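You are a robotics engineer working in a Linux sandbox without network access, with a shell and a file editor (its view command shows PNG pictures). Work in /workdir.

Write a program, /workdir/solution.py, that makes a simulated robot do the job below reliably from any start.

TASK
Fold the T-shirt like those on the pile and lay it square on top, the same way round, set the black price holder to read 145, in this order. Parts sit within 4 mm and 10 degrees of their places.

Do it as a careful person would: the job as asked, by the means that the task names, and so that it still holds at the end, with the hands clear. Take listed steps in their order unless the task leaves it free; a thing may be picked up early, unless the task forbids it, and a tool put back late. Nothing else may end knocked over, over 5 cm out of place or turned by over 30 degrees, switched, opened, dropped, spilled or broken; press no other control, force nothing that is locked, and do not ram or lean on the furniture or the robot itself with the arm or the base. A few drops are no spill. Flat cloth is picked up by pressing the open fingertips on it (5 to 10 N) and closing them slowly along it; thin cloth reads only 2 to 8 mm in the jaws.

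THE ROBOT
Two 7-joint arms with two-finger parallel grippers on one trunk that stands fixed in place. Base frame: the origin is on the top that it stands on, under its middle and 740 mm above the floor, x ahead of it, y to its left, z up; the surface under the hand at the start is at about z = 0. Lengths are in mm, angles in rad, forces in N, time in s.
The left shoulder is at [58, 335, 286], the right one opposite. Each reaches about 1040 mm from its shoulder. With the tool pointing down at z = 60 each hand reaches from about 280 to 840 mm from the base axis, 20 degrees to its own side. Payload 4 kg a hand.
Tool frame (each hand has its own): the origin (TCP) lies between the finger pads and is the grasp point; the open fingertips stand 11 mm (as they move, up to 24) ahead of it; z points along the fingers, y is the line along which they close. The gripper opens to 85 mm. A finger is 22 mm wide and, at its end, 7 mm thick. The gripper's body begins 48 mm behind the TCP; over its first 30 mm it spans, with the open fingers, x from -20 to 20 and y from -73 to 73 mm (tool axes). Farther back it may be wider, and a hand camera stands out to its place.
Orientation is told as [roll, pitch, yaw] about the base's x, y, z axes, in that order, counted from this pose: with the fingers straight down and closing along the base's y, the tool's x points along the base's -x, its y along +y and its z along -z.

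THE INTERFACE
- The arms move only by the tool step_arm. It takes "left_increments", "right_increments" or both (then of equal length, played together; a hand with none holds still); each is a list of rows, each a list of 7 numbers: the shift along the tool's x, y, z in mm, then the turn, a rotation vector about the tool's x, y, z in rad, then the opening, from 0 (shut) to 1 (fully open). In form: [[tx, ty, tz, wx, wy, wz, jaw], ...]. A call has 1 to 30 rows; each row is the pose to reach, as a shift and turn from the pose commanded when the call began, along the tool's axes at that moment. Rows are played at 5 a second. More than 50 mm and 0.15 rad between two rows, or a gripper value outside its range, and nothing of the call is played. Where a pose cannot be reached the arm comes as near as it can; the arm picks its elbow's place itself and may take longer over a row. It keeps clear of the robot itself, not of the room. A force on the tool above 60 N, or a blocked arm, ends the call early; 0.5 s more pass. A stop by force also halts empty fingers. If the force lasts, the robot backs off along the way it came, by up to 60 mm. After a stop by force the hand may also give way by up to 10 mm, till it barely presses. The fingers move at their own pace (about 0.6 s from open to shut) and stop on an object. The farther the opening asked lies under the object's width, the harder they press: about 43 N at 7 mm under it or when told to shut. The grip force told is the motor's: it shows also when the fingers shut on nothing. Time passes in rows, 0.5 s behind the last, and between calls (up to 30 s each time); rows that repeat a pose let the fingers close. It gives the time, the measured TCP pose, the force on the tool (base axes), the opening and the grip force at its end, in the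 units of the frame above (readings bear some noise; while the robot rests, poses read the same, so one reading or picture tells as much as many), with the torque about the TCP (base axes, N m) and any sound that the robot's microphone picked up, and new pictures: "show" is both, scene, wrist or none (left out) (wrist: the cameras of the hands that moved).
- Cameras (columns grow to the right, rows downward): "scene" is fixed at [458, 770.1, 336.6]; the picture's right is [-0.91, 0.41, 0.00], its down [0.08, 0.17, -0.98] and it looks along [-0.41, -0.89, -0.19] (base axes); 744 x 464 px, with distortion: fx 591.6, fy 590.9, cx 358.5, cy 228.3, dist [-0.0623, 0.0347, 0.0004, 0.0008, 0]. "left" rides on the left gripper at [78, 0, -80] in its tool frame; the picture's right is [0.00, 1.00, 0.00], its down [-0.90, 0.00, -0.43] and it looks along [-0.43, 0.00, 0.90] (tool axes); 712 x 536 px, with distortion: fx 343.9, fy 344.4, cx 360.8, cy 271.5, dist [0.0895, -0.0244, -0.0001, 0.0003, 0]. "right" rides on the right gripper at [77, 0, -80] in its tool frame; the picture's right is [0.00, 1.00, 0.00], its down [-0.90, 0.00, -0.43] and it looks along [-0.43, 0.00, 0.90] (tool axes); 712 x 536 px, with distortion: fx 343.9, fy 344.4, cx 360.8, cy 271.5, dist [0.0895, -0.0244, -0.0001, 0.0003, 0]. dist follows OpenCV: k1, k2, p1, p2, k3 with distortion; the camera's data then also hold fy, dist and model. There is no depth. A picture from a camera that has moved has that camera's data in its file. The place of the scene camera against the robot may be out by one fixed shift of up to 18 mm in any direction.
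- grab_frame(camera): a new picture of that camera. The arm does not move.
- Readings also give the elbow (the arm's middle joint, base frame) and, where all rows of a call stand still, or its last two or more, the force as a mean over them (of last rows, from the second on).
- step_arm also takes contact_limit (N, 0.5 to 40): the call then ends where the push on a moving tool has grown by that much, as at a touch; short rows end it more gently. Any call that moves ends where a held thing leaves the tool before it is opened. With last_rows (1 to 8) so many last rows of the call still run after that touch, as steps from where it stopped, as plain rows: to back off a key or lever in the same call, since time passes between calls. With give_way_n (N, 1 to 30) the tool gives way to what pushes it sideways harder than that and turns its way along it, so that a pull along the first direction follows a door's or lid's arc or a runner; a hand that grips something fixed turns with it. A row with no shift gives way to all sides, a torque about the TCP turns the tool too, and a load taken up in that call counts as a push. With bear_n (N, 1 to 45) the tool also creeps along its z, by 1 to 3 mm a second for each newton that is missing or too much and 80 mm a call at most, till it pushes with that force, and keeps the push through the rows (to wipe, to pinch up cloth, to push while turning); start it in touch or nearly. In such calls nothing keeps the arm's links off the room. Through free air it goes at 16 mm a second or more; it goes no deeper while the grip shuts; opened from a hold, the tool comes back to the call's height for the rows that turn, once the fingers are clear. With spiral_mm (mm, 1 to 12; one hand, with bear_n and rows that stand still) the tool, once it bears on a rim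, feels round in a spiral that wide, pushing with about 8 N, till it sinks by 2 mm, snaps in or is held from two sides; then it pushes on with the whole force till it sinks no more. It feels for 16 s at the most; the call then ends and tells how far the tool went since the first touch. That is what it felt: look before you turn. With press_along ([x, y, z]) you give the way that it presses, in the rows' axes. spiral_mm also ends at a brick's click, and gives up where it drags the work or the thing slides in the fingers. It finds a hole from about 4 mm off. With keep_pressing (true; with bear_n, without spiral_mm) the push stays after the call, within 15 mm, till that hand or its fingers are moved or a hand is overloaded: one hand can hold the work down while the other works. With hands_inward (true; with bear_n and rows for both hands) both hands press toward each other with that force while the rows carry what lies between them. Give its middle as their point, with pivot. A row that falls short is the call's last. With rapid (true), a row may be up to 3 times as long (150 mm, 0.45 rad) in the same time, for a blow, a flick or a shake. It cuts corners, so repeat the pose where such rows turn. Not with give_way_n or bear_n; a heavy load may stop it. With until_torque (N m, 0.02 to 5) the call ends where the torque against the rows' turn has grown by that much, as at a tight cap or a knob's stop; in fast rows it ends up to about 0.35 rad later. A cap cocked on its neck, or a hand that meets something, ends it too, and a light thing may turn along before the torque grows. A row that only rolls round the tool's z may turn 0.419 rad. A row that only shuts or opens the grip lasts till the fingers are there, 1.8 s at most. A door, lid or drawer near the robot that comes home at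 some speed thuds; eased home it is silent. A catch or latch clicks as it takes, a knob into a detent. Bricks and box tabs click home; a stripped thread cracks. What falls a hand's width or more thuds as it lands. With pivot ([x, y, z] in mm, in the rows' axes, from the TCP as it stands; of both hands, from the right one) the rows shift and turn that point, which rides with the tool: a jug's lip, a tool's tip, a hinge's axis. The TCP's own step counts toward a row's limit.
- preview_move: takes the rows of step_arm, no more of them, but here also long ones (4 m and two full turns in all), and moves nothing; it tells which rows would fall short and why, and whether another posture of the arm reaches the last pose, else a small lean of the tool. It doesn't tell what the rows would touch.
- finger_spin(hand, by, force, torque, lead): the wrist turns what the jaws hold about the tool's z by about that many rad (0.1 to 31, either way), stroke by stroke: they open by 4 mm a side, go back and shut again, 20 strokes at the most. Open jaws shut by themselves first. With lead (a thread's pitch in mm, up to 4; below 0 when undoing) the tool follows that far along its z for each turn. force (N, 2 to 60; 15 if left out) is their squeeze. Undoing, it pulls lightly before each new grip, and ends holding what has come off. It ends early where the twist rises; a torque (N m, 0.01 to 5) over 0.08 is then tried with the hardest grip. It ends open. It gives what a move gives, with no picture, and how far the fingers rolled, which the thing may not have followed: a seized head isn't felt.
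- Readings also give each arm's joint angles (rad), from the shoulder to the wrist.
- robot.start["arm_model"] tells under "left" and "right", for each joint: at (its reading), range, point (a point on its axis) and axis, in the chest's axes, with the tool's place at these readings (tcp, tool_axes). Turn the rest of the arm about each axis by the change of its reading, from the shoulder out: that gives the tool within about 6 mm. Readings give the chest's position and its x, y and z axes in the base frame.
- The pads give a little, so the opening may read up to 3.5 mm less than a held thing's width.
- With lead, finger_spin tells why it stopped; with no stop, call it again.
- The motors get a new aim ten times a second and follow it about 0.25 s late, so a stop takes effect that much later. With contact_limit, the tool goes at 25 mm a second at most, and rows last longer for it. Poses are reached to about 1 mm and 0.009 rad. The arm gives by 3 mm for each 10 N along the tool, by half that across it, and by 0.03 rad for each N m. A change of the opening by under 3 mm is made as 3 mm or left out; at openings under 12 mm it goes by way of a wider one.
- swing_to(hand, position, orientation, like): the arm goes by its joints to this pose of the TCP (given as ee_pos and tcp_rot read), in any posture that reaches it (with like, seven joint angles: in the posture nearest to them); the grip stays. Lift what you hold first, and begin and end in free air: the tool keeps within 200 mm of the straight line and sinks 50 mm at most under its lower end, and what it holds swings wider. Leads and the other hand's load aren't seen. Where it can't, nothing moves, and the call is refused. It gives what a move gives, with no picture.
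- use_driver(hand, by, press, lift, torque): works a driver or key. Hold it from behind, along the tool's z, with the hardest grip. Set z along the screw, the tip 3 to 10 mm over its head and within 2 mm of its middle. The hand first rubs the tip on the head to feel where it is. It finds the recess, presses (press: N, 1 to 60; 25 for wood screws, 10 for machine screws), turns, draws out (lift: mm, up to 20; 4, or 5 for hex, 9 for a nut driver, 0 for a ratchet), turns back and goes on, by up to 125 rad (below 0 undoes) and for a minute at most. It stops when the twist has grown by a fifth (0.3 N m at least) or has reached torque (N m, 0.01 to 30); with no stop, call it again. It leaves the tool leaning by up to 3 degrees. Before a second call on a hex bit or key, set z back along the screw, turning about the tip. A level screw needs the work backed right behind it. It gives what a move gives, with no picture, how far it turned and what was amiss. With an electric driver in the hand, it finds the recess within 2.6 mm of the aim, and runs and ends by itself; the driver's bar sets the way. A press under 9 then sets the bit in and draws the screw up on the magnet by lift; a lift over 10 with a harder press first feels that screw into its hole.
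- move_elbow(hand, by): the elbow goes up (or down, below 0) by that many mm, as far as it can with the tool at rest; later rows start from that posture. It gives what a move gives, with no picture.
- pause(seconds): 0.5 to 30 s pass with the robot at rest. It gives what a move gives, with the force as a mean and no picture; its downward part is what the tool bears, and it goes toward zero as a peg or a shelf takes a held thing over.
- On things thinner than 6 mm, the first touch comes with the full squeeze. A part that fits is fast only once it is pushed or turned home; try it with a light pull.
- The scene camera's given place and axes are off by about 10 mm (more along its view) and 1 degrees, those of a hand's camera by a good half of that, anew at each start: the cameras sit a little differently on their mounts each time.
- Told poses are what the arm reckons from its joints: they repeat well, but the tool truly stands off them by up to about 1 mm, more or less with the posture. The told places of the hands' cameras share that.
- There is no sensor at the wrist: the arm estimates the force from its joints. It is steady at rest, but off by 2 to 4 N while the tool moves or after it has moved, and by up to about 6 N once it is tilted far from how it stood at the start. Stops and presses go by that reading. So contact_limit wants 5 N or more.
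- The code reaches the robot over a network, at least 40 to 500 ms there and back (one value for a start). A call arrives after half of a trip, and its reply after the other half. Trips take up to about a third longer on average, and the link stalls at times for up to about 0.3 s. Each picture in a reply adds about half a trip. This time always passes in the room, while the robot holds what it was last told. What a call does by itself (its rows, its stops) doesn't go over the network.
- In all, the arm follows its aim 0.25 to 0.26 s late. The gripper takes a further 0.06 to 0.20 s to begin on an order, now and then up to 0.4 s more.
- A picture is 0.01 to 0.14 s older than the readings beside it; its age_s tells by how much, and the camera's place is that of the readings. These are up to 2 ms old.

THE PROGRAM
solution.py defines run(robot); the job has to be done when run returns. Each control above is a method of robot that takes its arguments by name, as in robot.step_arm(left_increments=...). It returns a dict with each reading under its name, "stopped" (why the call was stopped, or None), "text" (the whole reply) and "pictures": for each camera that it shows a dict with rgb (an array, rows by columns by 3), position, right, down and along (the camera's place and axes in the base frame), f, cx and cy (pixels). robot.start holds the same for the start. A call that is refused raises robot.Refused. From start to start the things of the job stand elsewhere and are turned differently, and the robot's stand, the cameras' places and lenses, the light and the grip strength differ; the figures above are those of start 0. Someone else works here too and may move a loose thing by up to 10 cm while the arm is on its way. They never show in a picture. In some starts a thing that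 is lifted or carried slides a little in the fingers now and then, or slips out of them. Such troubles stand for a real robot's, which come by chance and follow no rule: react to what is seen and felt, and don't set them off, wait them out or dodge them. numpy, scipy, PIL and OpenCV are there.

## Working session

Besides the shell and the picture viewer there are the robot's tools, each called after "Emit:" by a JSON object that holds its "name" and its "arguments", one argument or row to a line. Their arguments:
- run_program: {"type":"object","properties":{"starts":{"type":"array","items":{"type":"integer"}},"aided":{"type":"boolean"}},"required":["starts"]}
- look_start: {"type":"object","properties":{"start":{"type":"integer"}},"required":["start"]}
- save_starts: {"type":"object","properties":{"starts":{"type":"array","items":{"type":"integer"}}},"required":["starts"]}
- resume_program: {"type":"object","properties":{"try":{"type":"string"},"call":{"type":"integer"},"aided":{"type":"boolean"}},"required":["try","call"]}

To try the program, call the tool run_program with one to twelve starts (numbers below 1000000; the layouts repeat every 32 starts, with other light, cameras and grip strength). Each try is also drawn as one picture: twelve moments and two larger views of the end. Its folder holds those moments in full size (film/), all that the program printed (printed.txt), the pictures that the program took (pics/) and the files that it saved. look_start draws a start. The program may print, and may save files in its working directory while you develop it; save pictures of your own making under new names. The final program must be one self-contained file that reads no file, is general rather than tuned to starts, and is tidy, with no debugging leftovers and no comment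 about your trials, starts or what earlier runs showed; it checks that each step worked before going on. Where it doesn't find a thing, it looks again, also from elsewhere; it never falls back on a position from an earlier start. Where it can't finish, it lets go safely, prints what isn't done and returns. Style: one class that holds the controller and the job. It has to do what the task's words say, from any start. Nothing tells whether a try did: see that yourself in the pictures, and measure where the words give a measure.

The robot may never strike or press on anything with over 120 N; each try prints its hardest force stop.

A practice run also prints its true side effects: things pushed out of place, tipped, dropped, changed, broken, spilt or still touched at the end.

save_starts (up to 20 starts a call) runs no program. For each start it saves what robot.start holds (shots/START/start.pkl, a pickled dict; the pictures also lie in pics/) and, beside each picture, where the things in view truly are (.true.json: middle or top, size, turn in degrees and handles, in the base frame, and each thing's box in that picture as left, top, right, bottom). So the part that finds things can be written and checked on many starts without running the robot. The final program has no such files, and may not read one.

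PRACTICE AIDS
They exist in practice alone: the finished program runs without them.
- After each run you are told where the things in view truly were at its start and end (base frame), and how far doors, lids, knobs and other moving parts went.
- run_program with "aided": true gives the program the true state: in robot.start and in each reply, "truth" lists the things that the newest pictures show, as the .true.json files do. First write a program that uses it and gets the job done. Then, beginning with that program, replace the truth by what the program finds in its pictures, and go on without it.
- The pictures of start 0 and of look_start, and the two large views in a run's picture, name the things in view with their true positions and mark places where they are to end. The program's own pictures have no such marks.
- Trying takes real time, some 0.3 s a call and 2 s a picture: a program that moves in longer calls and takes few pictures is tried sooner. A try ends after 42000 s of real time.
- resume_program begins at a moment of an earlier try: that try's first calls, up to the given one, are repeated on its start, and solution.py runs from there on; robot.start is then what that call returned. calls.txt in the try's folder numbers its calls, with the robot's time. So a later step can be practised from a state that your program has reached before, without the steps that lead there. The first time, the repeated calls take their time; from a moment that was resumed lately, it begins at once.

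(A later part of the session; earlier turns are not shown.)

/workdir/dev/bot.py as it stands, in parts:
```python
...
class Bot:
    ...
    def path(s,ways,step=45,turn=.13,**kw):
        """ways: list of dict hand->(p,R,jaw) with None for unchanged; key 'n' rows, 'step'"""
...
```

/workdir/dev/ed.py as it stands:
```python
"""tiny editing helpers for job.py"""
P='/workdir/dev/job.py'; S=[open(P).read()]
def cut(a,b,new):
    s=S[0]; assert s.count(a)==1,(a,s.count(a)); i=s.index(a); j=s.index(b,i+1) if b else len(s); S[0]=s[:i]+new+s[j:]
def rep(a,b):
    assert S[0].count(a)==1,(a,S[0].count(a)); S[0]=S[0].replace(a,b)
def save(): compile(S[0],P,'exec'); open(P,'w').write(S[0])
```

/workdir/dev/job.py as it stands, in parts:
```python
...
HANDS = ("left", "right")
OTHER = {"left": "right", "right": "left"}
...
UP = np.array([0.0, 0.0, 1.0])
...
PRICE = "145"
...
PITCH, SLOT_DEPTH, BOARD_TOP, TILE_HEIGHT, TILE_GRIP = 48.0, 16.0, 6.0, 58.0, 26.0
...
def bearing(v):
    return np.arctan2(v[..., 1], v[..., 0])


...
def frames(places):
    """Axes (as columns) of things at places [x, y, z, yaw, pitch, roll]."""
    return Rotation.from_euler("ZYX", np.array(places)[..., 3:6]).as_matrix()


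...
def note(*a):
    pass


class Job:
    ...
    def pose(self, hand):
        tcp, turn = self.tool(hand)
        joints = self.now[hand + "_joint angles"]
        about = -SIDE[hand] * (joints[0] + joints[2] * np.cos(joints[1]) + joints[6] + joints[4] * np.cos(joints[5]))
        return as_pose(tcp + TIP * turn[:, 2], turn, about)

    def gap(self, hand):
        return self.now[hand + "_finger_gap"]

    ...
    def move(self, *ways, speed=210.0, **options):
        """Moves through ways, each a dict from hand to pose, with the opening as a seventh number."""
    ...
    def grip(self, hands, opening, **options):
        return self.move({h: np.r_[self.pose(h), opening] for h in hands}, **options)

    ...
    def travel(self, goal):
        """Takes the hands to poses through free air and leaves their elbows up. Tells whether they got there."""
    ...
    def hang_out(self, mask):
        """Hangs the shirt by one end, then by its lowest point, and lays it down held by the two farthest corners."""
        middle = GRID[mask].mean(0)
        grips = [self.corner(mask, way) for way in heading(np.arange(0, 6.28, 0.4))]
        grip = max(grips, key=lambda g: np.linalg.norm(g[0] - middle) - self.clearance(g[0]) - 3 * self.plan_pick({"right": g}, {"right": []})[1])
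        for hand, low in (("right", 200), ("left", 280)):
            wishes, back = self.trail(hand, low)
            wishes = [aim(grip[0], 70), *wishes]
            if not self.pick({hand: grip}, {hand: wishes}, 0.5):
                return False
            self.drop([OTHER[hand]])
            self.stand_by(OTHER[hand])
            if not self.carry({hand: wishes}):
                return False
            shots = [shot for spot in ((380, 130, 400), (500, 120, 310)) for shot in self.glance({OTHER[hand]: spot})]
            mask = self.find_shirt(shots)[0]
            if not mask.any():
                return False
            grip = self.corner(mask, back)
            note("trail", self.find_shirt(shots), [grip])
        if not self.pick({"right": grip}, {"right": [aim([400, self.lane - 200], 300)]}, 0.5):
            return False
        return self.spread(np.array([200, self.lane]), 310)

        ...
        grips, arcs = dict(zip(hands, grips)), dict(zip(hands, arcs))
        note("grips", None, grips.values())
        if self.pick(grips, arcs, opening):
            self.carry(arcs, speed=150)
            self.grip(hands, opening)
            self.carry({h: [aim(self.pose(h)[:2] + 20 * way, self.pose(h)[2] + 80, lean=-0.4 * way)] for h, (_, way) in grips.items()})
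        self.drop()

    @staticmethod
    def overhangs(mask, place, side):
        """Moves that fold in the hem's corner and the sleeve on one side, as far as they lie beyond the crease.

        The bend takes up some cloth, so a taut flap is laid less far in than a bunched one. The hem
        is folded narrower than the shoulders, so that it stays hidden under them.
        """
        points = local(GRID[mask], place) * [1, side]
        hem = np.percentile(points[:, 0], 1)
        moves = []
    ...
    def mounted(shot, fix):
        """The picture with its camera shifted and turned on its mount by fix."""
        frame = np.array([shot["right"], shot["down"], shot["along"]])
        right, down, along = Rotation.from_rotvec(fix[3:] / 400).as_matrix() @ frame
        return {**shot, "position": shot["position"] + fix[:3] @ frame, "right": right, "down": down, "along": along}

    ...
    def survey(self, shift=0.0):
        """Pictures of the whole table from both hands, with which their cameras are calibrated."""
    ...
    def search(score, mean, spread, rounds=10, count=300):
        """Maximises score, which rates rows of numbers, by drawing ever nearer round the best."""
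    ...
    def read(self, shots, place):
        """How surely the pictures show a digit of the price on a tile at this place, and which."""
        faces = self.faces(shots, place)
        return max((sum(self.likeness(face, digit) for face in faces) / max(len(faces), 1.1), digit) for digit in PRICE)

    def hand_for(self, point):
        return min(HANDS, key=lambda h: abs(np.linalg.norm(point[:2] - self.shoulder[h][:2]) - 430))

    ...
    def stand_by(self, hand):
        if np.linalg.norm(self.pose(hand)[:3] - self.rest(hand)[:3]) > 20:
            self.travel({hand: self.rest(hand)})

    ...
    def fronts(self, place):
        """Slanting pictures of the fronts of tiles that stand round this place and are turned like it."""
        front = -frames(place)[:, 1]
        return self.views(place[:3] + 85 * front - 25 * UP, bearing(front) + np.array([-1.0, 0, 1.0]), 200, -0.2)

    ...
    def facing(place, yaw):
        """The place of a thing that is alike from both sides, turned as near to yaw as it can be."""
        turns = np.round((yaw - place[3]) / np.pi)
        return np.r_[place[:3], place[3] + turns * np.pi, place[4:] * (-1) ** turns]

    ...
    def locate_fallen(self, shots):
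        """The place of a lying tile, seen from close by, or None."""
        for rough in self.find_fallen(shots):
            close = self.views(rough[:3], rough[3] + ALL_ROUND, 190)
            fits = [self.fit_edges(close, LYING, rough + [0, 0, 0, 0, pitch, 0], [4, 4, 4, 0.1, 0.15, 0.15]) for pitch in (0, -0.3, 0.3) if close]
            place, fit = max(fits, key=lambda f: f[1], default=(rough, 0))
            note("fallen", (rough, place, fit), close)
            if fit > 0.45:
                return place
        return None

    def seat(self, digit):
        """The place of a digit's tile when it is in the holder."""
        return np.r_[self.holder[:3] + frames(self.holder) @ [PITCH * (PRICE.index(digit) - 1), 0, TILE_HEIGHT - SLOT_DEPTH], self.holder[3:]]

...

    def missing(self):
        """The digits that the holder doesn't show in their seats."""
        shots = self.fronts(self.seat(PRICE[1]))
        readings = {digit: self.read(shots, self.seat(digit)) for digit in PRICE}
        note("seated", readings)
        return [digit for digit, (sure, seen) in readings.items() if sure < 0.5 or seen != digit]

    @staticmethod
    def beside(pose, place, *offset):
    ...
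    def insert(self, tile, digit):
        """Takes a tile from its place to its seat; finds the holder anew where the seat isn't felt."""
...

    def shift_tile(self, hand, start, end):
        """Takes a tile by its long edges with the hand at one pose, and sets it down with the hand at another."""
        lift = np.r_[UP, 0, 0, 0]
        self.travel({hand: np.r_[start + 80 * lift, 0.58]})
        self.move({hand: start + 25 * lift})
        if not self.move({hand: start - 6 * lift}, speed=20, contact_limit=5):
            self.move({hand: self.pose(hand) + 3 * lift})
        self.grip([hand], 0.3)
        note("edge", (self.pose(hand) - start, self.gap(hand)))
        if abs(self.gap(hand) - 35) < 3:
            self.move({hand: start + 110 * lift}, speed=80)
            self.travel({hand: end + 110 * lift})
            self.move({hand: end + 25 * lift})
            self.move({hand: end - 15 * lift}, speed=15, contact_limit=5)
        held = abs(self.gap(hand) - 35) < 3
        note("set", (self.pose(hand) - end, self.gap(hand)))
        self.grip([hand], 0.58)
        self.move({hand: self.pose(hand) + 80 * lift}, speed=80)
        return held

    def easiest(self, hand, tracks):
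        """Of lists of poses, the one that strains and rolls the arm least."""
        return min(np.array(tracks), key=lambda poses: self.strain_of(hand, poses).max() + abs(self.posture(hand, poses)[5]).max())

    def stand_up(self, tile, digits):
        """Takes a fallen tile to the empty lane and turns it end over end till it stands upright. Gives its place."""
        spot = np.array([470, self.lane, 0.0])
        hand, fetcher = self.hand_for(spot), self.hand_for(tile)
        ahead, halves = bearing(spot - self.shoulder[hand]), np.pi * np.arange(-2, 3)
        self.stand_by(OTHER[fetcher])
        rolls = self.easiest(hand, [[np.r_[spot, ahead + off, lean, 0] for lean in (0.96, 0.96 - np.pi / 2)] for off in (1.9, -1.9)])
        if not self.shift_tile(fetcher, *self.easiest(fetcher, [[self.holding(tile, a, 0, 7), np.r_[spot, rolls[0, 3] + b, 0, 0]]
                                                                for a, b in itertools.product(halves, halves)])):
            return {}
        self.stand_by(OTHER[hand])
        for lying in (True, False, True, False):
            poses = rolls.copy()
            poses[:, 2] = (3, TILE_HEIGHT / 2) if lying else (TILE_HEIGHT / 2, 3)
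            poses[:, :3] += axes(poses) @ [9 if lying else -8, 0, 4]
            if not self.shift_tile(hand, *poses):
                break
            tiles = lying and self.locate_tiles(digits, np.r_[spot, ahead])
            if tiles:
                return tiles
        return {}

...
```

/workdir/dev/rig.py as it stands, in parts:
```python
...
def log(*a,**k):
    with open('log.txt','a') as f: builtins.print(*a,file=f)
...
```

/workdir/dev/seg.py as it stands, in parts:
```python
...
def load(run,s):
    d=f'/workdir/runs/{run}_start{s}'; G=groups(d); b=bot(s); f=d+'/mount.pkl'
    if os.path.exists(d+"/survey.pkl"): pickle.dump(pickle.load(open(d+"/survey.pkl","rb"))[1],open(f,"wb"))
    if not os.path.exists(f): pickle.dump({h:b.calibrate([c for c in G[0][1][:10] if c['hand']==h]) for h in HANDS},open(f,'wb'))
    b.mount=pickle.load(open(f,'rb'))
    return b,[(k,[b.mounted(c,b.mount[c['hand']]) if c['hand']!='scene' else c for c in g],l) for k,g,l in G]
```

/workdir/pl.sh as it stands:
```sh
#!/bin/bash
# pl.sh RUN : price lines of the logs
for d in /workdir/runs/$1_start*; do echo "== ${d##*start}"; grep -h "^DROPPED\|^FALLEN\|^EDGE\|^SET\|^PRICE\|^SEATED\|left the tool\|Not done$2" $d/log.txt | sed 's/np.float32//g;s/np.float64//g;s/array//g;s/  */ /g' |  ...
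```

```bash
cd /workdir; ./pl.sh 050 | cut -c1-150 | head -90
```

```text
== 256
DROPPED 0.6
SEATED {'1': ((0.08696472), '4'), '4': ((0.9402483), '4'), '5': ((0.93477917), '5')}
FALLEN [106. 142. 12. 2.24 0. 0. ] [109.74 140.53 22.59 2.29 0.18 -0.16] 0.68 ([110.0, 141.0, 17.0], 43.0, 100)
EDGE (([ 1.7 , 0.88, -3.97, -0. , -0. , -0.01]), 36.0)
SET (([ 0. , 0.28, -1. , 0. , 0. , 0. ]), 36.0)
EDGE (([-0.09, 0.46, 2.16, -0.01, 0. , 0. ]), 36.0)
SET (([ 0.36, 0.39, 1.28, -0. , -0. , -0. ]), 36.0)
SEATED {'1': ((0.9386995), '1'), '4': ((0.9396612), '4'), '5': ((0.9361687), '5')}
PRICE True 326 640
== 257
DROPPED 0.6
SEATED {'1': ((0.7634816), '1'), '4': ((0.84312034), '4'), '5': ((-0.05247503), '5')}
FALLEN [ 340. -390. 12. 0.88 0. 0. ] [ 336.9 -393.76 6.39 1.07 0. 0.05] 0.57 ([336.0, -394.0, 3.0], -28.0, 90)
EDGE (([ 0.95, 0.1 , 2.43, -0.01, 0. , 0. ]), 36.0)
SET (([ 0.06, 0.15, 2.7 , 0. , -0. , -0. ]), 36.0)
EDGE (([-0.1 , -0.08, 2.16, -0.01, 0. , 0.01]), 36.0)
SET (([-0.08, -0.14, 1.55, 0. , 0. , -0. ]), 36.0)
SEATED {'1': ((0.8302772), '1'), '4': ((0.86390597), '4'), '5': ((0.6510813), '4')}
FALLEN [ 296. -424. 12. 2.4 0. 0. ] [ 293.35 -426.08 3.43 2.63 0.46 -0.14] 0.4 ([281.0, -433.0, 46.0], 61.0, 17)
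FALLEN [ 230. -478. 12. 0.8 0. 0. ] [ 249.07 -489.94 5.6 1.01 0.37 0.4 ] 0.39 ([258.0, -475.0, 46.0], 61.0, 17)
FALLEN [ 234. -530. 12. 2.96 0. 0. ] [ 237.49 -531.58 -1.59 2.72 0.63 0.18] 0.38 ([235.0, -515.0, 45.0], 61.0, 17)
SEATED {'1': ((0.5995225), '1'), '4': ((0.8158577), '4'), '5': ((0.5873055), '4')}
FALLEN [ 296. -424. 12. 2.4 0. 0. ] [ 297.96 -426.29 25.69 2.49 -0.59 0.18] 0.41 ([281.0, -433.0, 46.0], 61.0, 17)
FALLEN [ 234. -532. 12. 2.96 0. 0. ] [ 235.21 -530.37 20.19 2.65 -0.38 -0.13] 0.38 ([235.0, -515.0, 45.0], 61.0, 17)
FALLEN [ 230. -476. 12. 0.72 0. 0. ] [ 256.54 -485.06 14.47 0.78 -0.15 0.29] 0.38 ([258.0, -475.0, 46.0], 61.0, 17)
SEATED {'1': ((0.42156443), '1'), '4': ((0.6425156), '4'), '5': ((0.6182675), '4')}
FALLEN [ 296. -424. 12. 2.48 0. 0. ] [ 297.79 -425.99 27.06 2.53 -0.58 0.14] 0.4 ([281.0, -433.0, 46.0], 61.0, 17)
FALLEN [ 250. -526. 12. 1.04 0. 0. ] [ 247.99 -524.52 10.84 1.08 -0.03 -0.18] 0.5 ([235.0, -515.0, 45.0], 61.0, 17)
EDGE (([ 0.66, -1.28, 29.13, -0.01, -0.01, -0.01]), 25.6)
SET (([-220.14, -292.06, 33.08, -1.06, -0.03, 0.18]), 25.6)
SEATED {'1': ((0.54961985), '1'), '4': ((0.7185146), '4'), '5': ((0.5761674), '4')}
FALLEN [ 296. -424. 12. 2.48 0. 0. ] [ 292.91 -425.91 5.2 2.64 0.47 -0.09] 0.39 ([281.0, -433.0, 46.0], 61.0, 17)
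FALLEN [ 234. -530. 12. 2.88 0. 0. ] [ 236. -527.37 2.03 3.06 -1.1 -0.09] 0.39 ([235.0, -516.0, 45.0], 61.0, 17)
FALLEN [ 240. -680. 12. 0.24 0. 0. ] [ 240.55 -688.05 12.99 0.16 0.74 0.42] 0.36 ([235.0, -516.0, 45.0], 61.0, 17)
SEATED {'1': ((0.83453876), '1'), '4': ((0.8959246), '4'), '5': ((0.72459537), '5')}
PRICE True 663 1236
== 258
DROPPED 0.3
SEATED {'1': ((-0.022416925), '5'), '4': ((0.9145767), '4'), '5': ((0.91727155), '5')}
FALLEN [ 380. -512. 12. 0.48 0. 0. ] [ 378.64 -513.9 13.71 0.43 0.02 -0. ] 0.75 ([379.0, -513.0, 9.0], 115.0, 90)
EDGE (([ 0.24, -0.4 , 9.3 , -0.01, 0. , -0. ]), 25.2)
SET (([ -91.24, -291.38, 16. , 1.41, -0.02, -0. ]), 25.2)
SEATED {'1': ((-0.0055631045), '5'), '4': ((0.91858655), '4'), '5': ((0.8636363), '5')}
FALLEN [ 380. -512. 12. 0.48 0. 0. ] [ 378.73 -513.73 14.31 0.43 0.01 -0.03] 0.75 ([379.0, -513.0, 9.0], 115.0, 90)
EDGE (([ 0.16, -0.42, 7.01, 0.01, -0. , -0. ]), 25.2)
SET (([ -91.11, -291.38, 14.32, 1.43, -0.02, -0.03]), 25.2)
SEATED {'1': ((0.0073271445), '5'), '4': ((0.919183), '4'), '5': ((0.8859191), '5')}
FALLEN [ 380. -512. 12. 0.48 0. 0. ] [ 378.68 -513.84 14.6 0.43 0.01 -0.03] 0.75 ([379.0, -513.0, 9.0], 115.0, 90)
EDGE (([ 0.09, -0.84, 7.81, -0. , 0. , -0. ]), 25.2)
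SET (([ -91.17, -291.89, 15.41, 1.42, -0.01, -0.03]), 25.2)
SEATED {'1': ((0.0032758191), '5'), '4': ((0.9149774), '4'), '5': ((0.8971448), '5')}
FALLEN [ 380. -512. 12. 0.48 0. 0. ] [ 378.65 -513.79 14.11 0.43 -0. -0.03] 0.75 ([379.0, -513.0, 9.0], 115.0, 90)
EDGE (([ 0.43, -0.61, 8. , 0. , -0. , 0. ]), 25.5)
SET (([ -90.82, -291.61, 15.11, 1.42, -0. , -0.03]), 25.5)
SEATED {'1': ((0.03603835), '5'), '4': ((0.91709423), '4'), '5': ((0.86043113), '5')}
FALLEN [ 380. -512. 12. 0.48 0. 0. ] [ 378.74 -513.98 14.87 0.43 0.02 -0.02] 0.75 ([379.0, -513.0, 9.0], 115.0, 90)
EDGE (([ 0.15, -0.03, 7.53, 0. , 0. , -0. ]), 25.2)
SET (([ -91.18, -291.19, 15.41, 1.42, -0.02, -0.02]), 25.2)
SEATED {'1': ((-0.017680865), '5'), '4': ((0.91566896), '4'), '5': ((0.9131567), '5')}
FALLEN [ 380. -512. 12. 0.48 0. 0. ] [ 378.73 -513.75 15.02 0.43 0.01 -0.02] 0.74 ([379.0, -513.0, 9.0], 115.0, 90)
EDGE (([ 0.13, 0.02, 7.19, -0. , -0. , -0. ]), 25.2)
SET (([ -91.15, -290.87, 15.21, 1.41, -0.01, -0.02]), 25.2)
PRICE False 694 1260
Not done: the holder does not read 145
== 260
DROPPED 1.0
SEATED {'1': ((0.9513609), '1'), '4': ((0.9437111), '4'), '5': ((-0.053932864), '5')}
FALLEN [ 320. -532. 12. 1.44 0. 0. ] [ 318.88 -528.39 18.68 1.48 -0.07 -0.01] 0.64 ([319.0, -527.0, 12.0], -5.0, 96)
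EDGE (([ 0.72, 0.23, -5.54, 0.01, 0. , -0. ]), 36.0)
SET (([-0.4 , -0.33, -0.9 , 0. , 0. , 0. ]), 36.0)
EDGE (([ 0.11, -0.07, 2.8 , -0. , 0. , 0. ]), 36.0)
SET (([-0.15, 0.09, 1.09, 0. , -0. , 0. ]), 36.0)
SEATED {'1': ((0.9461272), '1'), '4': ((0.94018537), '4'), '5': ((0.93085885), '5')}
PRICE True 269 492
```

```bash
cd /workdir && grep -h "^HOLDER" runs/050_start257/log.txt | sed 's/np.float64//g;s/array//g;s/  */ /g' | cut -c1-70 | head -8; cd dev; python3 - <<'EOF'
import pickle,cv2,numpy as np,glob
a,c,T=pickle.load(open('../runs/050_start258/fallen1.pkl','rb'))
row=[cv2.resize(s['rgb'][...,::-1],None,fx=.7,fy=.7) for s in c[:3]]
a,c,T=pickle.load(open('../runs/050_start257/fallen3.pkl','rb'))
row2=[cv2.resize(s['rgb'][...,::-1],None,fx=.7,fy=.7) for s in c[:3]]
cv2.imwrite('/workdir/view/a.jpg',np.vstack([np.hstack(row),np.hstack(row2)]))
f=sorted(glob.glob('../runs/050_start257/m*.pkl'))
for g in (f[5],f[14],f[-1]):
    c,t,now=pickle.load(open(g,'rb')); print([(x['centre'],x['tilt']) for x in t if x['name']=='price holder'])
EOF
```

```text
HOLDER (([ 261.96, -478.87, 32.7 , 1.06, -0.02, -0.17]), (0.5873655264
HOLDER (([ 261.9 , -478.87, 33.01, 1.06, -0.03, -0.17]), (0.5766003686
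HOLDER (([ 262.01, -478.69, 32.9 , 1.07, -0.04, -0.17]), (0.5616320322
HOLDER (([ 262.08, -478.33, 32.22, 1.07, -0.03, -0.18]), (0.5376173977
HOLDER (([ 263.3 , -476.37, 32.11, 1.06, -0. , -0.15]), (0.51839277797
HOLDER (([ 264.25, -477.2 , 35.45, 1.06, -0.01, -0.09]), (0.5115943392
HOLDER (([ 264.31, -478.06, 34.53, 1.06, -0.02, -0.06]), (0.5153543504
HOLDER (([ 264.19, -477.61, 34.42, 1.07, -0.02, -0.08]), (0.5169860894
[([264.0, -479.0, 19.0], 10)]
[([264.0, -479.0, 19.0], 10)]
[([265.0, -477.0, 18.0], 9)]
```

View /workdir/view/a.jpg

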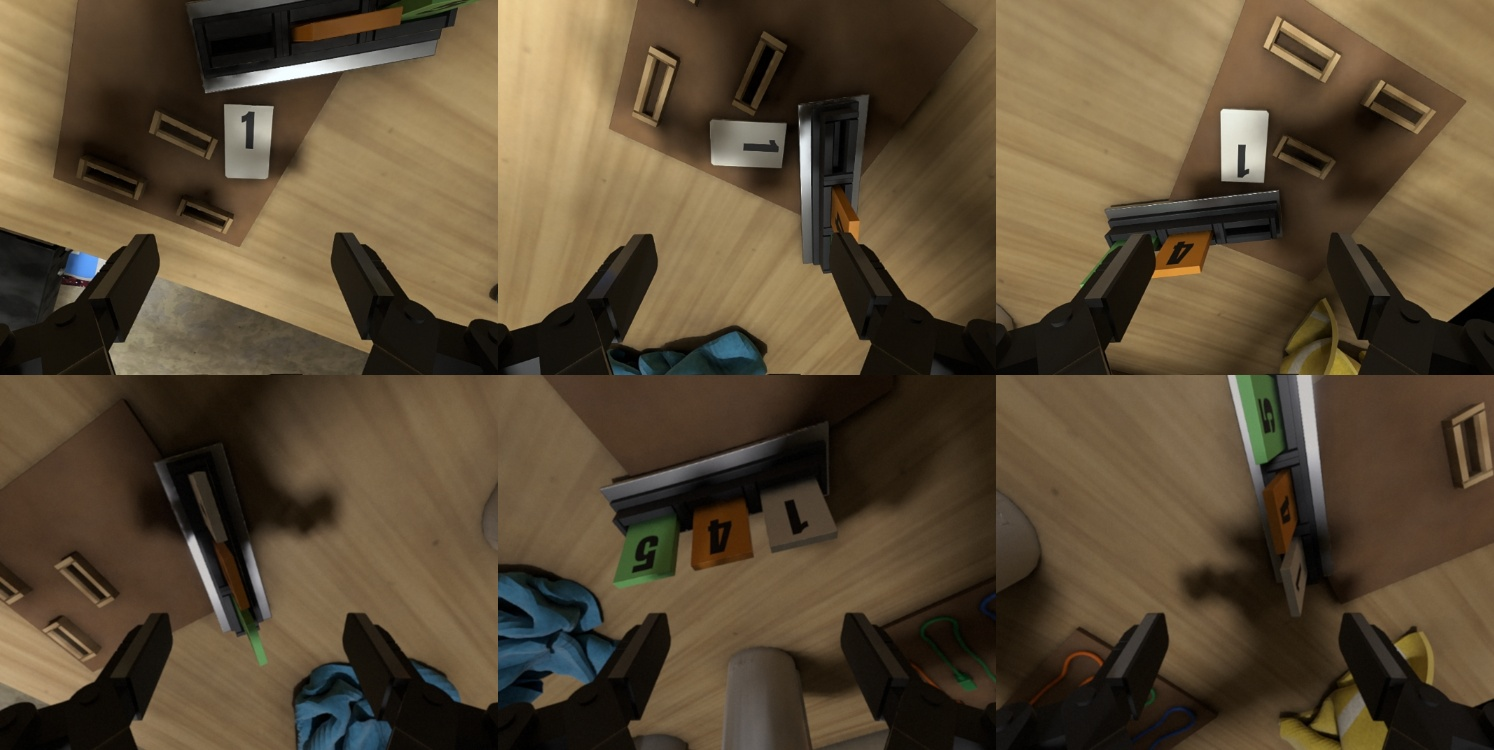

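```bash
cd /workdir/dev && cat > /tmp/e1.py <<'EOF'
import sys; sys.path.insert(0,'/workdir/dev')
from ed import *
cut('''    def shift_tile(self, hand, start, end):''','''    def easiest(''','''    def shift_tile(self, hand, start, end, width=36):
        """Takes a tile by two edges that far apart with the hand at one pose, and sets it down with the hand at another."""
        lift, opening = np.r_[UP, 0, 0, 0], (width + 8) / 85
        self.travel({hand: np.r_[start + 80 * lift, opening]})
        self.move({hand: start + 25 * lift})
        if not self.move({hand: start - 6 * lift}, speed=20, contact_limit=5):
            self.move({hand: self.pose(hand) + 2.5 * lift})
        self.grip([hand], (width - 10) / 85)
        note("edge", (self.pose(hand) - start, self.gap(hand)))
        if abs(self.gap(hand) - width) < 3:
            self.move({hand: start + 110 * lift}, speed=80)
            self.travel({hand: end + 110 * lift})
            self.move({hand: end + 25 * lift})
            self.move({hand: end - 15 * lift}, speed=15, contact_limit=5)
            note("set", (self.pose(hand) - end, self.gap(hand)))
        held = abs(self.gap(hand) - width) < 3
        self.grip([hand], opening)
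        self.move({hand: self.pose(hand) + 80 * lift}, speed=80)
        return held

''')
cut('''    def stand_up(self, tile, digits):''','''        self.stand_by(OTHER[hand])
        for lying''','''    def fetch(self, tile, goal):
        """Lays a fallen tile down at another place. Tries one grip after another, as things beside it may stop a finger."""
        hand, halves = self.hand_for(tile), np.pi * np.arange(-2, 3)
        self.stand_by(OTHER[hand])
        for along, turn, width in ((0, 0, 36), (22, 0, 36), (-22, 0, 36), (0, np.pi / 2, 58)):
            tracks = [[self.beside(self.holding(tile, a + turn, 0, 7), tile, along, 0, 0),
                       self.beside(self.holding(goal, b + turn, 0, 7), goal, along * np.cos(a - b), 0, 0)] for a in halves for b in halves]
            if self.shift_tile(hand, *self.easiest(hand, tracks), width):
                return True
        return False

    def stand_up(self, tile, digits):
        """Takes a fallen tile to the empty lane and turns it end over end till it stands upright. Gives its place."""
        spot = np.array([470, self.lane, 0.0])
        hand = self.hand_for(spot)
        ahead = bearing(spot - self.shoulder[hand])
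        rolls = self.easiest(hand, [[np.r_[spot, ahead + off, lean, 0] for lean in (0.96, 0.96 - np.pi / 2)] for off in (1.9, -1.9)])
        if not self.fetch(tile, np.r_[spot + 6 * UP, rolls[0, 3], 0, 0]):
            return {}
''')
rep('if fit > 0.45:','if fit > 0.52:')
cut('''    def missing(self):''','''    @staticmethod
    def beside''','''    def missing(self):
        """The digits that the holder doesn't show in their seats, however they lean in them."""
        shots = self.fronts(self.seat(PRICE[1]))
        readings = {digit: max(self.read(shots, self.seat(digit, lean)) for lean in np.linspace(-0.24, 0.24, 9)) for digit in PRICE}
        note("seated", readings)
        return [digit for digit, (sure, seen) in readings.items() if sure < 0.65 or seen != digit]

''')
cut('''    def seat(self, digit):''','''    @staticmethod
    def holding''','''    def seat(self, digit, lean=0.0):
        """The place of a digit's tile when it is in the holder."""
        top = [PITCH * (PRICE.index(digit) - 1), -50 * lean, TILE_HEIGHT - SLOT_DEPTH]
        return np.r_[self.holder[:3] + frames(self.holder) @ top, self.holder[3:] + [0, 0, lean]]

''')
save()
EOF
python3 /tmp/e1.py; cat > t35.py <<'EOF'
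"""offline: missing() on logged runs"""
import glob,re
from rig import *
job.note=lambda k,a=None,c=None: print({d:(round(float(v[0]),2),v[1]) for d,v in a.items()})
b=Job.__new__(Job)
for d in sorted(glob.glob(f'/workdir/runs/{sys.argv[1]}')):
    G=[];H=None; M=pickle.load(open(d+'/survey.pkl','rb'))[1] if os.path.exists(d+'/survey.pkl') else {h:np.zeros(6) for h in HANDS}
    for l in open(d+'/log.txt'):
        m=re.match(r'\[(\d+)\] grab.* (left|right)$',l.strip())
        if m: G.append((int(m[1]),m[2]))
        if l.startswith('HOLDER'): H=np.array(re.search(r'\[(.*?)\]',l)[1].split(','),float); G=[]
        if l.startswith('SEATED'):
            S=[Job.mounted(pickle.load(open(f'{d}/m{n:03d}_{h}.pkl','rb'))[0],M[h]) for n,h in G[-3:]]
            v=np.mean([s['position'] for s in S],0)-H[:3]; b.holder=Job.facing(H,bearing(v)+np.pi/2); b.fronts=lambda p:S; print(d[-12:],end=' '); b.missing()
EOF
python3 t35.py '050_start25[78]' | head -10; python3 t35.py '049_start2[34]*'
```

```text
050_start257 {'1': (0.95, '1'), '4': (0.95, '4'), '5': (0.11, '1')}
050_start257 {'1': (0.96, '1'), '4': (0.92, '4'), '5': (0.87, '5')}
050_start257 {'1': (0.95, '1'), '4': (0.95, '4'), '5': (0.9, '5')}
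050_start257 {'1': (0.95, '1'), '4': (0.95, '4'), '5': (0.93, '5')}
050_start257 {'1': (0.95, '1'), '4': (0.95, '4'), '5': (0.93, '5')}
050_start257 {'1': (0.95, '1'), '4': (0.94, '4'), '5': (0.87, '5')}
050_start258 {'1': (0.08, '4'), '4': (0.71, '4'), '5': (0.77, '5')}
050_start258 {'1': (0.1, '4'), '4': (0.71, '4'), '5': (0.82, '5')}
050_start258 {'1': (0.09, '4'), '4': (0.75, '4'), '5': (0.82, '5')}
050_start258 {'1': (0.09, '4'), '4': (0.73, '4'), '5': (0.79, '5')}
049_start230 {'1': (0.82, '1'), '4': (0.72, '4'), '5': (0.81, '5')}
049_start233 {'1': (0.72, '1'), '4': (0.9, '4'), '5': (0.89, '5')}
049_start236 {'1': (0.26, '4'), '4': (0.34, '4'), '5': (0.42, '5')}
049_start245 {'1': (0.89, '1'), '4': (0.87, '4'), '5': (0.79, '5')}
```

```bash
cd /workdir; sed -i 's/SET\\|/SET\\|^TILES {}\\|/' pl.sh
```

```text
(no output)
```

Emit:
{"name": "run_program", "arguments": {
  "starts": [258,259,261,262,263,264,277,266],
  "aided": true
}}

```text
start 258: the program ran to its end; ended at 1384 s after 722 calls; force stops 0; side effects: none; picture: runs/051_start258/film.png
truly, at the start (base frame, mm): blue t-shirt middle [296.0, -200.0, 35.0], its own corners (two of the hem, then the upper outer ends) [[252.0, -193.0, 1.0], [302.0, -173.0, 2.0], [411.0, -191.0, 1.0], [256.0, -258.0, 1.0]], the middle of its top edge [325.0, -201.0, 56.0], 18% lying open; price holder middle [296.0, -507.0, 18.0], turned -55.0 degrees; number tile middle [452.0, -518.0, 35.0], turned 91.0 degrees; number tile middle [393.0, -559.0, 35.0], turned 91.0 degrees; number tile middle [454.0, -598.0, 35.0], turned 91.0 degrees; number board middle [378.0, -559.0, 8.0], turned 91.0 degrees; folded t-shirt middle [289.0, 84.0, 58.0], turned 112.0 degrees; folded t-shirt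 middle [292.0, 85.0, 37.0], turned 112.0 degrees; folded t-shirt middle [283.0, 88.0, 16.0], turned 111.0 degrees; shirt board middle [287.0, 85.0, 3.0], turned 112.0 degrees
truly, at the end (base frame, mm): blue t-shirt middle [296.0, -200.0, 35.0], its own corners (two of the hem, then the upper outer ends) [[252.0, -193.0, 1.0], [302.0, -173.0, 2.0], [411.0, -191.0, 1.0], [256.0, -258.0, 1.0]], the middle of its top edge [325.0, -201.0, 56.0], 18% lying open; price holder middle [281.0, -488.0, 17.0], turned -51.0 degrees; number tile middle [478.0, -217.0, 3.0], turned -146.0 degrees; number tile middle [283.0, -492.0, 44.0], turned 135.0 degrees; number tile middle [247.0, -452.0, 43.0], turned 129.0 degrees; number board middle [378.0, -558.0, 8.0], turned 91.0 degrees; brown duster middle [194.0, 347.0, 12.0], its own corners [[230.0, 286.0, 3.0], [239.0, 303.0, 5.0], [258.0, 306.0, 3.0], [242.0, 292.0, 20.0]], 30% lying open

start 259: the program ran to its end; ended at 1773 s after 865 calls; force stops 0; side effects: none; picture: runs/051_start259/film.png
truly, at the start (base frame, mm): blue t-shirt middle [204.0, -200.0, 35.0], its own corners (two of the hem, then the upper outer ends) [[248.0, -207.0, 1.0], [198.0, -227.0, 2.0], [88.0, -209.0, 1.0], [244.0, -142.0, 1.0]], the middle of its top edge [175.0, -199.0, 56.0], 18% lying open; price holder middle [239.0, 92.0, 17.0], turned 84.0 degrees; number tile middle [88.0, 109.0, 35.0], turned -83.0 degrees; number tile middle [143.0, 155.0, 35.0], turned -83.0 degrees; number tile middle [78.0, 188.0, 35.0], turned -83.0 degrees; orange round plug middle [629.0, 55.0, 12.0], turned -90.0 degrees; green narrow plug middle [627.0, 116.0, 12.0], turned -90.0 degrees; facecloth middle [346.0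, 330.0, 24.0], its own corners [[325.0, 398.0, 18.0], [381.0, 343.0, 3.0], [414.0, 380.0, 9.0], [230.0, 263.0, 13.0]], 21% lying open; first lead board middle [606.0, 130.0, 3.0], turned -90.0 degrees; blue narrow plug middle [627.0, 177.0, 12.0], turned -90.0 degrees
truly, at the end (base frame, mm): blue t-shirt middle [204.0, -200.0, 35.0], its own corners (two of the hem, then the upper outer ends) [[248.0, -207.0, 1.0], [198.0, -227.0, 2.0], [88.0, -209.0, 1.0], [244.0, -142.0, 1.0]], the middle of its top edge [175.0, -199.0, 56.0], 18% lying open; price holder middle [257.0, 90.0, 17.0], turned 81.0 degrees; number tile middle [261.0, 136.0, 47.0], turned -99.0 degrees; number tile middle [476.0, -197.0, 3.0], turned -134.0 degrees; number tile middle [250.0, 41.0, 44.0], turned -99.0 degrees; facecloth middle [346.0, 330.0, 24.0], its own corners [[325.0, 398.0, 18.0], [381.0, 343.0, 3.0], [414.0, 380.0, 9.0], [230.0, 263.0, 13.0]], 21% lying open; yellow lead middle [567.0, -501.0, 9.0]; folded t-shirt middle [143.0, -536.0, 58.0], turned -112.0 degrees; red lead middle [567.0, -562.0, 9.0]; folded t-shirt middle [140.0, -535.0, 37.0], turned -111.0 degrees; white lead middle [567.0, -622.0, 9.0]; yellow round plug middle [629.0, -518.0, 12.0], turned -90.0 degrees; second lead board middle [606.0, -565.0, 3.0], turned -90.0 degrees; folded t-shirt middle [144.0, -540.0, 16.0], turned -113.0 degrees; red narrow plug middle [627.0, -579.0, 12.0], turned -90.0 degrees; shirt board middle [144.0, -538.0, 3.0], turned -112.0 degrees

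start 261: the program ran to its end; ended at 675 s after 303 calls; force stops 0; side effects: none; picture: runs/051_start261/film.png
truly, at the start (base frame, mm): blue t-shirt middle [322.0, -200.0, 35.0], its own corners (two of the hem, then the upper outer ends) [[366.0, -207.0, 1.0], [316.0, -227.0, 2.0], [206.0, -209.0, 1.0], [362.0, -142.0, 1.0]], the middle of its top edge [292.0, -199.0, 56.0], 18% lying open; price holder middle [336.0, -493.0, 18.0], turned -70.0 degrees; number tile middle [459.0, -491.0, 35.0], turned 94.0 degrees; number tile middle [402.0, -535.0, 35.0], turned 94.0 degrees; number tile middle [465.0, -571.0, 35.0], turned 94.0 degrees; number board middle [388.0, -536.0, 8.0], turned 94.0 degrees; folded t-shirt middle [375.0, 84.0, 58.0], turned 64.0 degrees; folded t-shirt middle [378.0, 82.0, 37.0], turned 65.0 degrees; folded t-shirt middle [374.0, 85.0, 16.0], turned 63.0 degrees; shirt board middle [374.0, 86.0, 3.0], turned 64.0 degrees
truly, at the end (base frame, mm): blue t-shirt middle [322.0, -200.0, 35.0], its own corners (two of the hem, then the upper outer ends) [[366.0, -207.0, 1.0], [316.0, -227.0, 2.0], [206.0, -209.0, 1.0], [362.0, -142.0, 1.0]], the middle of its top edge [292.0, -199.0, 56.0], 18% lying open; price holder middle [336.0, -493.0, 18.0], turned -70.0 degrees; number tile middle [353.0, -538.0, 47.0], turned 110.0 degrees; number tile middle [336.0, -492.0, 46.0], turned 110.0 degrees; number tile middle [321.0, -447.0, 45.0], turned 110.0 degrees; number board middle [389.0, -536.0, 8.0], turned 95.0 degrees; brown duster middle [194.0, 347.0, 12.0], its own corners [[230.0, 287.0, 3.0], [239.0, 304.0, 5.0], [258.0, 306.0, 3.0], [242.0, 292.0, 20.0]], 30% lying open

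start 262: the program ran to its end; ended at 1349 s after 744 calls; force stops 1, the hardest at 60 N; side effects: none; picture: runs/051_start262/film.png
truly, at the start (base frame, mm): blue t-shirt middle [300.0, -197.0, 32.0], its own corners (two of the hem, then the upper outer ends) [[304.0, -276.0, 1.0], [295.0, -204.0, 1.0], [398.0, -148.0, 1.0], [223.0, -252.0, 1.0]], the middle of its top edge [322.0, -113.0, 5.0], 20% lying open; price holder middle [271.0, -472.0, 18.0], turned 170.0 degrees; number tile middle [406.0, -508.0, 35.0], turned 83.0 degrees; number tile middle [342.0, -541.0, 35.0], turned 83.0 degrees; number tile middle [397.0, -588.0, 35.0], turned 83.0 degrees; number board middle [327.0, -540.0, 8.0], turned 83.0 degrees; folded t-shirt middle [334.0, 129.0, 58.0], turned 63.0 degrees; folded t-shirt middle [337.0, 126.0, 37.0], turned 64.0 degrees; folded t-shirt middle [334.0, 130.0, 16.0], turned 62.0 degrees; shirt board middle [334.0, 130.0, 3.0], turned 63.0 degrees
truly, at the end (base frame, mm): blue t-shirt middle [300.0, -197.0, 32.0], its own corners (two of the hem, then the upper outer ends) [[304.0, -276.0, 1.0], [295.0, -204.0, 1.0], [398.0, -148.0, 1.0], [223.0, -252.0, 1.0]], the middle of its top edge [322.0, -113.0, 5.0], 20% lying open; price holder middle [271.0, -472.0, 18.0], turned 170.0 degrees; number tile middle [318.0, -479.0, 47.0], turned 170.0 degrees; number tile middle [271.0, -472.0, 46.0], turned 170.0 degrees; number tile middle [482.0, -241.0, 3.0], turned 168.0 degrees; number board middle [327.0, -540.0, 8.0], turned 83.0 degrees; brown duster middle [194.0, 347.0, 12.0], its own corners [[230.0, 287.0, 3.0], [239.0, 304.0, 5.0], [258.0, 306.0, 3.0], [242.0, 292.0, 20.0]], 30% lying open

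start 263: the program ran to its end; ended at 561 s after 268 calls; force stops 0; side effects: none; picture: runs/051_start263/film.png
truly, at the start (base frame, mm): blue t-shirt middle [296.0, -200.0, 35.0], its own corners (two of the hem, then the upper outer ends) [[252.0, -193.0, 1.0], [302.0, -173.0, 2.0], [411.0, -191.0, 1.0], [256.0, -258.0, 1.0]], the middle of its top edge [325.0, -201.0, 56.0], 18% lying open; price holder middle [270.0, -498.0, 17.0], turned 41.0 degrees; number tile middle [438.0, -508.0, 35.0], turned 95.0 degrees; number tile middle [382.0, -553.0, 35.0], turned 95.0 degrees; number tile middle [445.0, -588.0, 35.0], turned 95.0 degrees; number board middle [367.0, -554.0, 8.0], turned 95.0 degrees; folded t-shirt middle [355.0, 95.0, 58.0], turned 101.0 degrees; folded t-shirt middle [359.0, 95.0, 37.0], turned 102.0 degrees; folded t-shirt middle [349.0, 93.0, 16.0], turned 100.0 degrees; shirt board middle [354.0, 96.0, 3.0], turned 101.0 degrees; facecloth middle [154.0, -730.0, 24.0], its own corners [[175.0, -798.0, 18.0], [119.0, -743.0, 3.0], [85.0, -780.0, 9.0], [270.0, -663.0, 13.0]], 21% lying open
truly, at the end (base frame, mm): blue t-shirt middle [296.0, -200.0, 35.0], its own corners (two of the hem, then the upper outer ends) [[252.0, -193.0, 1.0], [302.0, -173.0, 2.0], [411.0, -191.0, 1.0], [256.0, -258.0, 1.0]], the middle of its top edge [325.0, -201.0, 56.0], 18% lying open; price holder middle [270.0, -497.0, 17.0], turned 41.0 degrees; number tile middle [233.0, -527.0, 44.0], turned 41.0 degrees; number tile middle [267.0, -495.0, 45.0], turned 41.0 degrees; number tile middle [306.0, -465.0, 47.0], turned 41.0 degrees; number board middle [367.0, -554.0, 8.0], turned 95.0 degrees; brown duster middle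 [194.0, 347.0, 12.0], its own corners [[230.0, 286.0, 3.0], [239.0, 303.0, 5.0], [258.0, 306.0, 3.0], [242.0, 292.0, 20.0]], 30% lying open

start 264: the program ran to its end; ended at 472 s after 259 calls; force stops 0; side effects: none; picture: runs/051_start264/film.png
truly, at the start (base frame, mm): blue t-shirt middle [318.0, -203.0, 32.0], its own corners (two of the hem, then the upper outer ends) [[314.0, -124.0, 1.0], [323.0, -196.0, 1.0], [220.0, -252.0, 1.0], [395.0, -148.0, 1.0]], the middle of its top edge [296.0, -287.0, 5.0], 20% lying open; price holder middle [272.0, -499.0, 18.0], turned -148.0 degrees; number tile middle [425.0, -520.0, 35.0], turned 91.0 degrees; number tile middle [366.0, -561.0, 35.0], turned 91.0 degrees; number tile middle [427.0, -600.0, 35.0], turned 91.0 degrees; folded t-shirt middle [358.0, 62.0, 58.0], turned 76.0 degrees; number board middle [351.0, -562.0, 8.0], turned 91.0 degrees; folded t-shirt middle [362.0, 61.0, 37.0], turned 77.0 degrees; folded t-shirt middle [356.0, 71.0, 16.0], turned 75.0 degrees; shirt board middle [357.0, 64.0, 3.0], turned 76.0 degrees
truly, at the end (base frame, mm): blue t-shirt middle [318.0, -203.0, 32.0], its own corners (two of the hem, then the upper outer ends) [[314.0, -124.0, 1.0], [323.0, -196.0, 1.0], [220.0, -252.0, 1.0], [395.0, -148.0, 1.0]], the middle of its top edge [296.0, -287.0, 5.0], 20% lying open; price holder middle [270.0, -499.0, 18.0], turned -150.0 degrees; number tile middle [226.0, -521.0, 44.0], turned 30.0 degrees; number tile middle [267.0, -497.0, 46.0], turned 30.0 degrees; number tile middle [310.0, -475.0, 47.0], turned 32.0 degrees; number board middle [354.0, -562.0, 8.0], turned 91.0 degrees; brown duster middle [194.0, 347.0, 12.0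], its own corners [[230.0, 286.0, 3.0], [239.0, 303.0, 5.0], [258.0, 306.0, 3.0], [242.0, 292.0, 20.0]], 30% lying open

start 277: the program ran to its end; ended at 2326 s after 930 calls; force stops 0; side effects: none; picture: runs/051_start277/film.png
truly, at the start (base frame, mm): blue t-shirt middle [204.0, -200.0, 35.0], its own corners (two of the hem, then the upper outer ends) [[248.0, -207.0, 1.0], [198.0, -227.0, 2.0], [88.0, -209.0, 1.0], [244.0, -142.0, 1.0]], the middle of its top edge [175.0, -199.0, 56.0], 18% lying open; price holder middle [216.0, 141.0, 18.0], turned 139.0 degrees; number tile middle [65.0, 116.0, 35.0], turned -88.0 degrees; number tile middle [124.0, 157.0, 35.0], turned -88.0 degrees; number tile middle [63.0, 195.0, 35.0], turned -88.0 degrees; orange round plug middle [629.0, 55.0, 12.0], turned -90.0 degrees; first lead board middle [606.0, 130.0, 3.0], turned -90.0 degrees; green narrow plug middle [627.0, 116.0, 12.0], turned -90.0 degrees; facecloth middle [346.0, 330.0, 24.0], its own corners [[325.0, 398.0, 18.0], [381.0, 343.0, 3.0], [414.0, 380.0, 9.0], [230.0, 263.0, 13.0]], 21% lying open; number board middle [139.0, 158.0, 8.0], turned -88.0 degrees; blue narrow plug middle [627.0, 177.0, 12.0], turned -90.0 degrees
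truly, at the end (base frame, mm): blue t-shirt middle [204.0, -200.0, 35.0], its own corners (two of the hem, then the upper outer ends) [[248.0, -207.0, 1.0], [198.0, -227.0, 2.0], [88.0, -209.0, 1.0], [244.0, -142.0, 1.0]], the middle of its top edge [175.0, -199.0, 56.0], 18% lying open; price holder middle [216.0, 142.0, 18.0], turned 139.0 degrees; number tile middle [93.0, 178.0, 24.0], turned -18.0 degrees; number tile middle [217.0, 142.0, 46.0], turned -41.0 degrees; number tile middle [254.0, 111.0, 45.0], turned -41.0 degrees; facecloth middle [346.0, 330.0, 24.0], its own corners [[325.0, 398.0, 18.0], [381.0, 343.0, 3.0], [414.0, 380.0, 9.0], [230.0, 263.0, 13.0]], 21% lying open; yellow lead middle [567.0, -501.0, 9.0]; red lead middle [567.0, -562.0, 9.0]; folded t-shirt middle [124.0, -544.0, 58.0], turned -101.0 degrees; white lead middle [567.0, -622.0, 9.0]; folded t-shirt middle [120.0, -542.0, 37.0], turned -100.0 degrees; yellow round plug middle [629.0, -518.0, 12.0], turned -90.0 degrees; second lead board middle [606.0, -565.0, 3.0], turned -90.0 degrees; red narrow plug middle [627.0, -579.0, 12.0], turned -90.0 degrees; folded t-shirt middle [126.0, -554.0, 16.0], turned -102.0 degrees; brown duster middle [306.0, -747.0, 12.0], its own corners [[270.0, -687.0, 3.0], [261.0, -704.0, 5.0], [242.0, -706.0, 3.0], [258.0, -692.0, 20.0]], 30% lying open

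start 266: the program ran to its end; ended at 629 s after 310 calls; force stops 0; side effects: none; picture: runs/051_start266/film.png
truly, at the start (base frame, mm): blue t-shirt middle [296.0, -200.0, 35.0], its own corners (two of the hem, then the upper outer ends) [[252.0, -193.0, 1.0], [302.0, -173.0, 2.0], [411.0, -191.0, 1.0], [256.0, -258.0, 1.0]], the middle of its top edge [325.0, -201.0, 56.0], 18% lying open; price holder middle [308.0, -475.0, 17.0], turned 172.0 degrees; number tile middle [459.0, -499.0, 35.0], turned 101.0 degrees; number tile middle [407.0, -550.0, 35.0], turned 101.0 degrees; number tile middle [473.0, -578.0, 35.0], turned 101.0 degrees; number board middle [392.0, -552.0, 8.0], turned 101.0 degrees; folded t-shirt middle [301.0, 140.0, 58.0], turned 79.0 degrees; facecloth middle [154.0, -730.0, 24.0], its own corners [[175.0, -798.0, 18.0], [119.0, -743.0, 3.0], [85.0, -780.0, 9.0], [270.0, -663.0, 13.0]], 21% lying open; folded t-shirt middle [304.0, 139.0, 37.0], turned 79.0 degrees; folded t-shirt middle [298.0, 151.0, 16.0], turned 78.0 degrees; shirt board middle [300.0, 142.0, 3.0], turned 78.0 degrees
truly, at the end (base frame, mm): blue t-shirt middle [296.0, -200.0, 35.0], its own corners (two of the hem, then the upper outer ends) [[252.0, -193.0, 1.0], [302.0, -173.0, 2.0], [411.0, -191.0, 1.0], [256.0, -258.0, 1.0]], the middle of its top edge [325.0, -201.0, 56.0], 18% lying open; price holder middle [309.0, -474.0, 17.0], turned 172.0 degrees; number tile middle [355.0, -478.0, 47.0], turned 172.0 degrees; number tile middle [307.0, -472.0, 45.0], turned 172.0 degrees; number tile middle [261.0, -463.0, 43.0], turned 172.0 degrees; number board middle [393.0, -552.0, 8.0], turned 100.0 degrees; brown duster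 middle [194.0, 347.0, 12.0], its own corners [[230.0, 286.0, 3.0], [239.0, 303.0, 5.0], [258.0, 306.0, 3.0], [242.0, 292.0, 20.0]], 30% lying open
```

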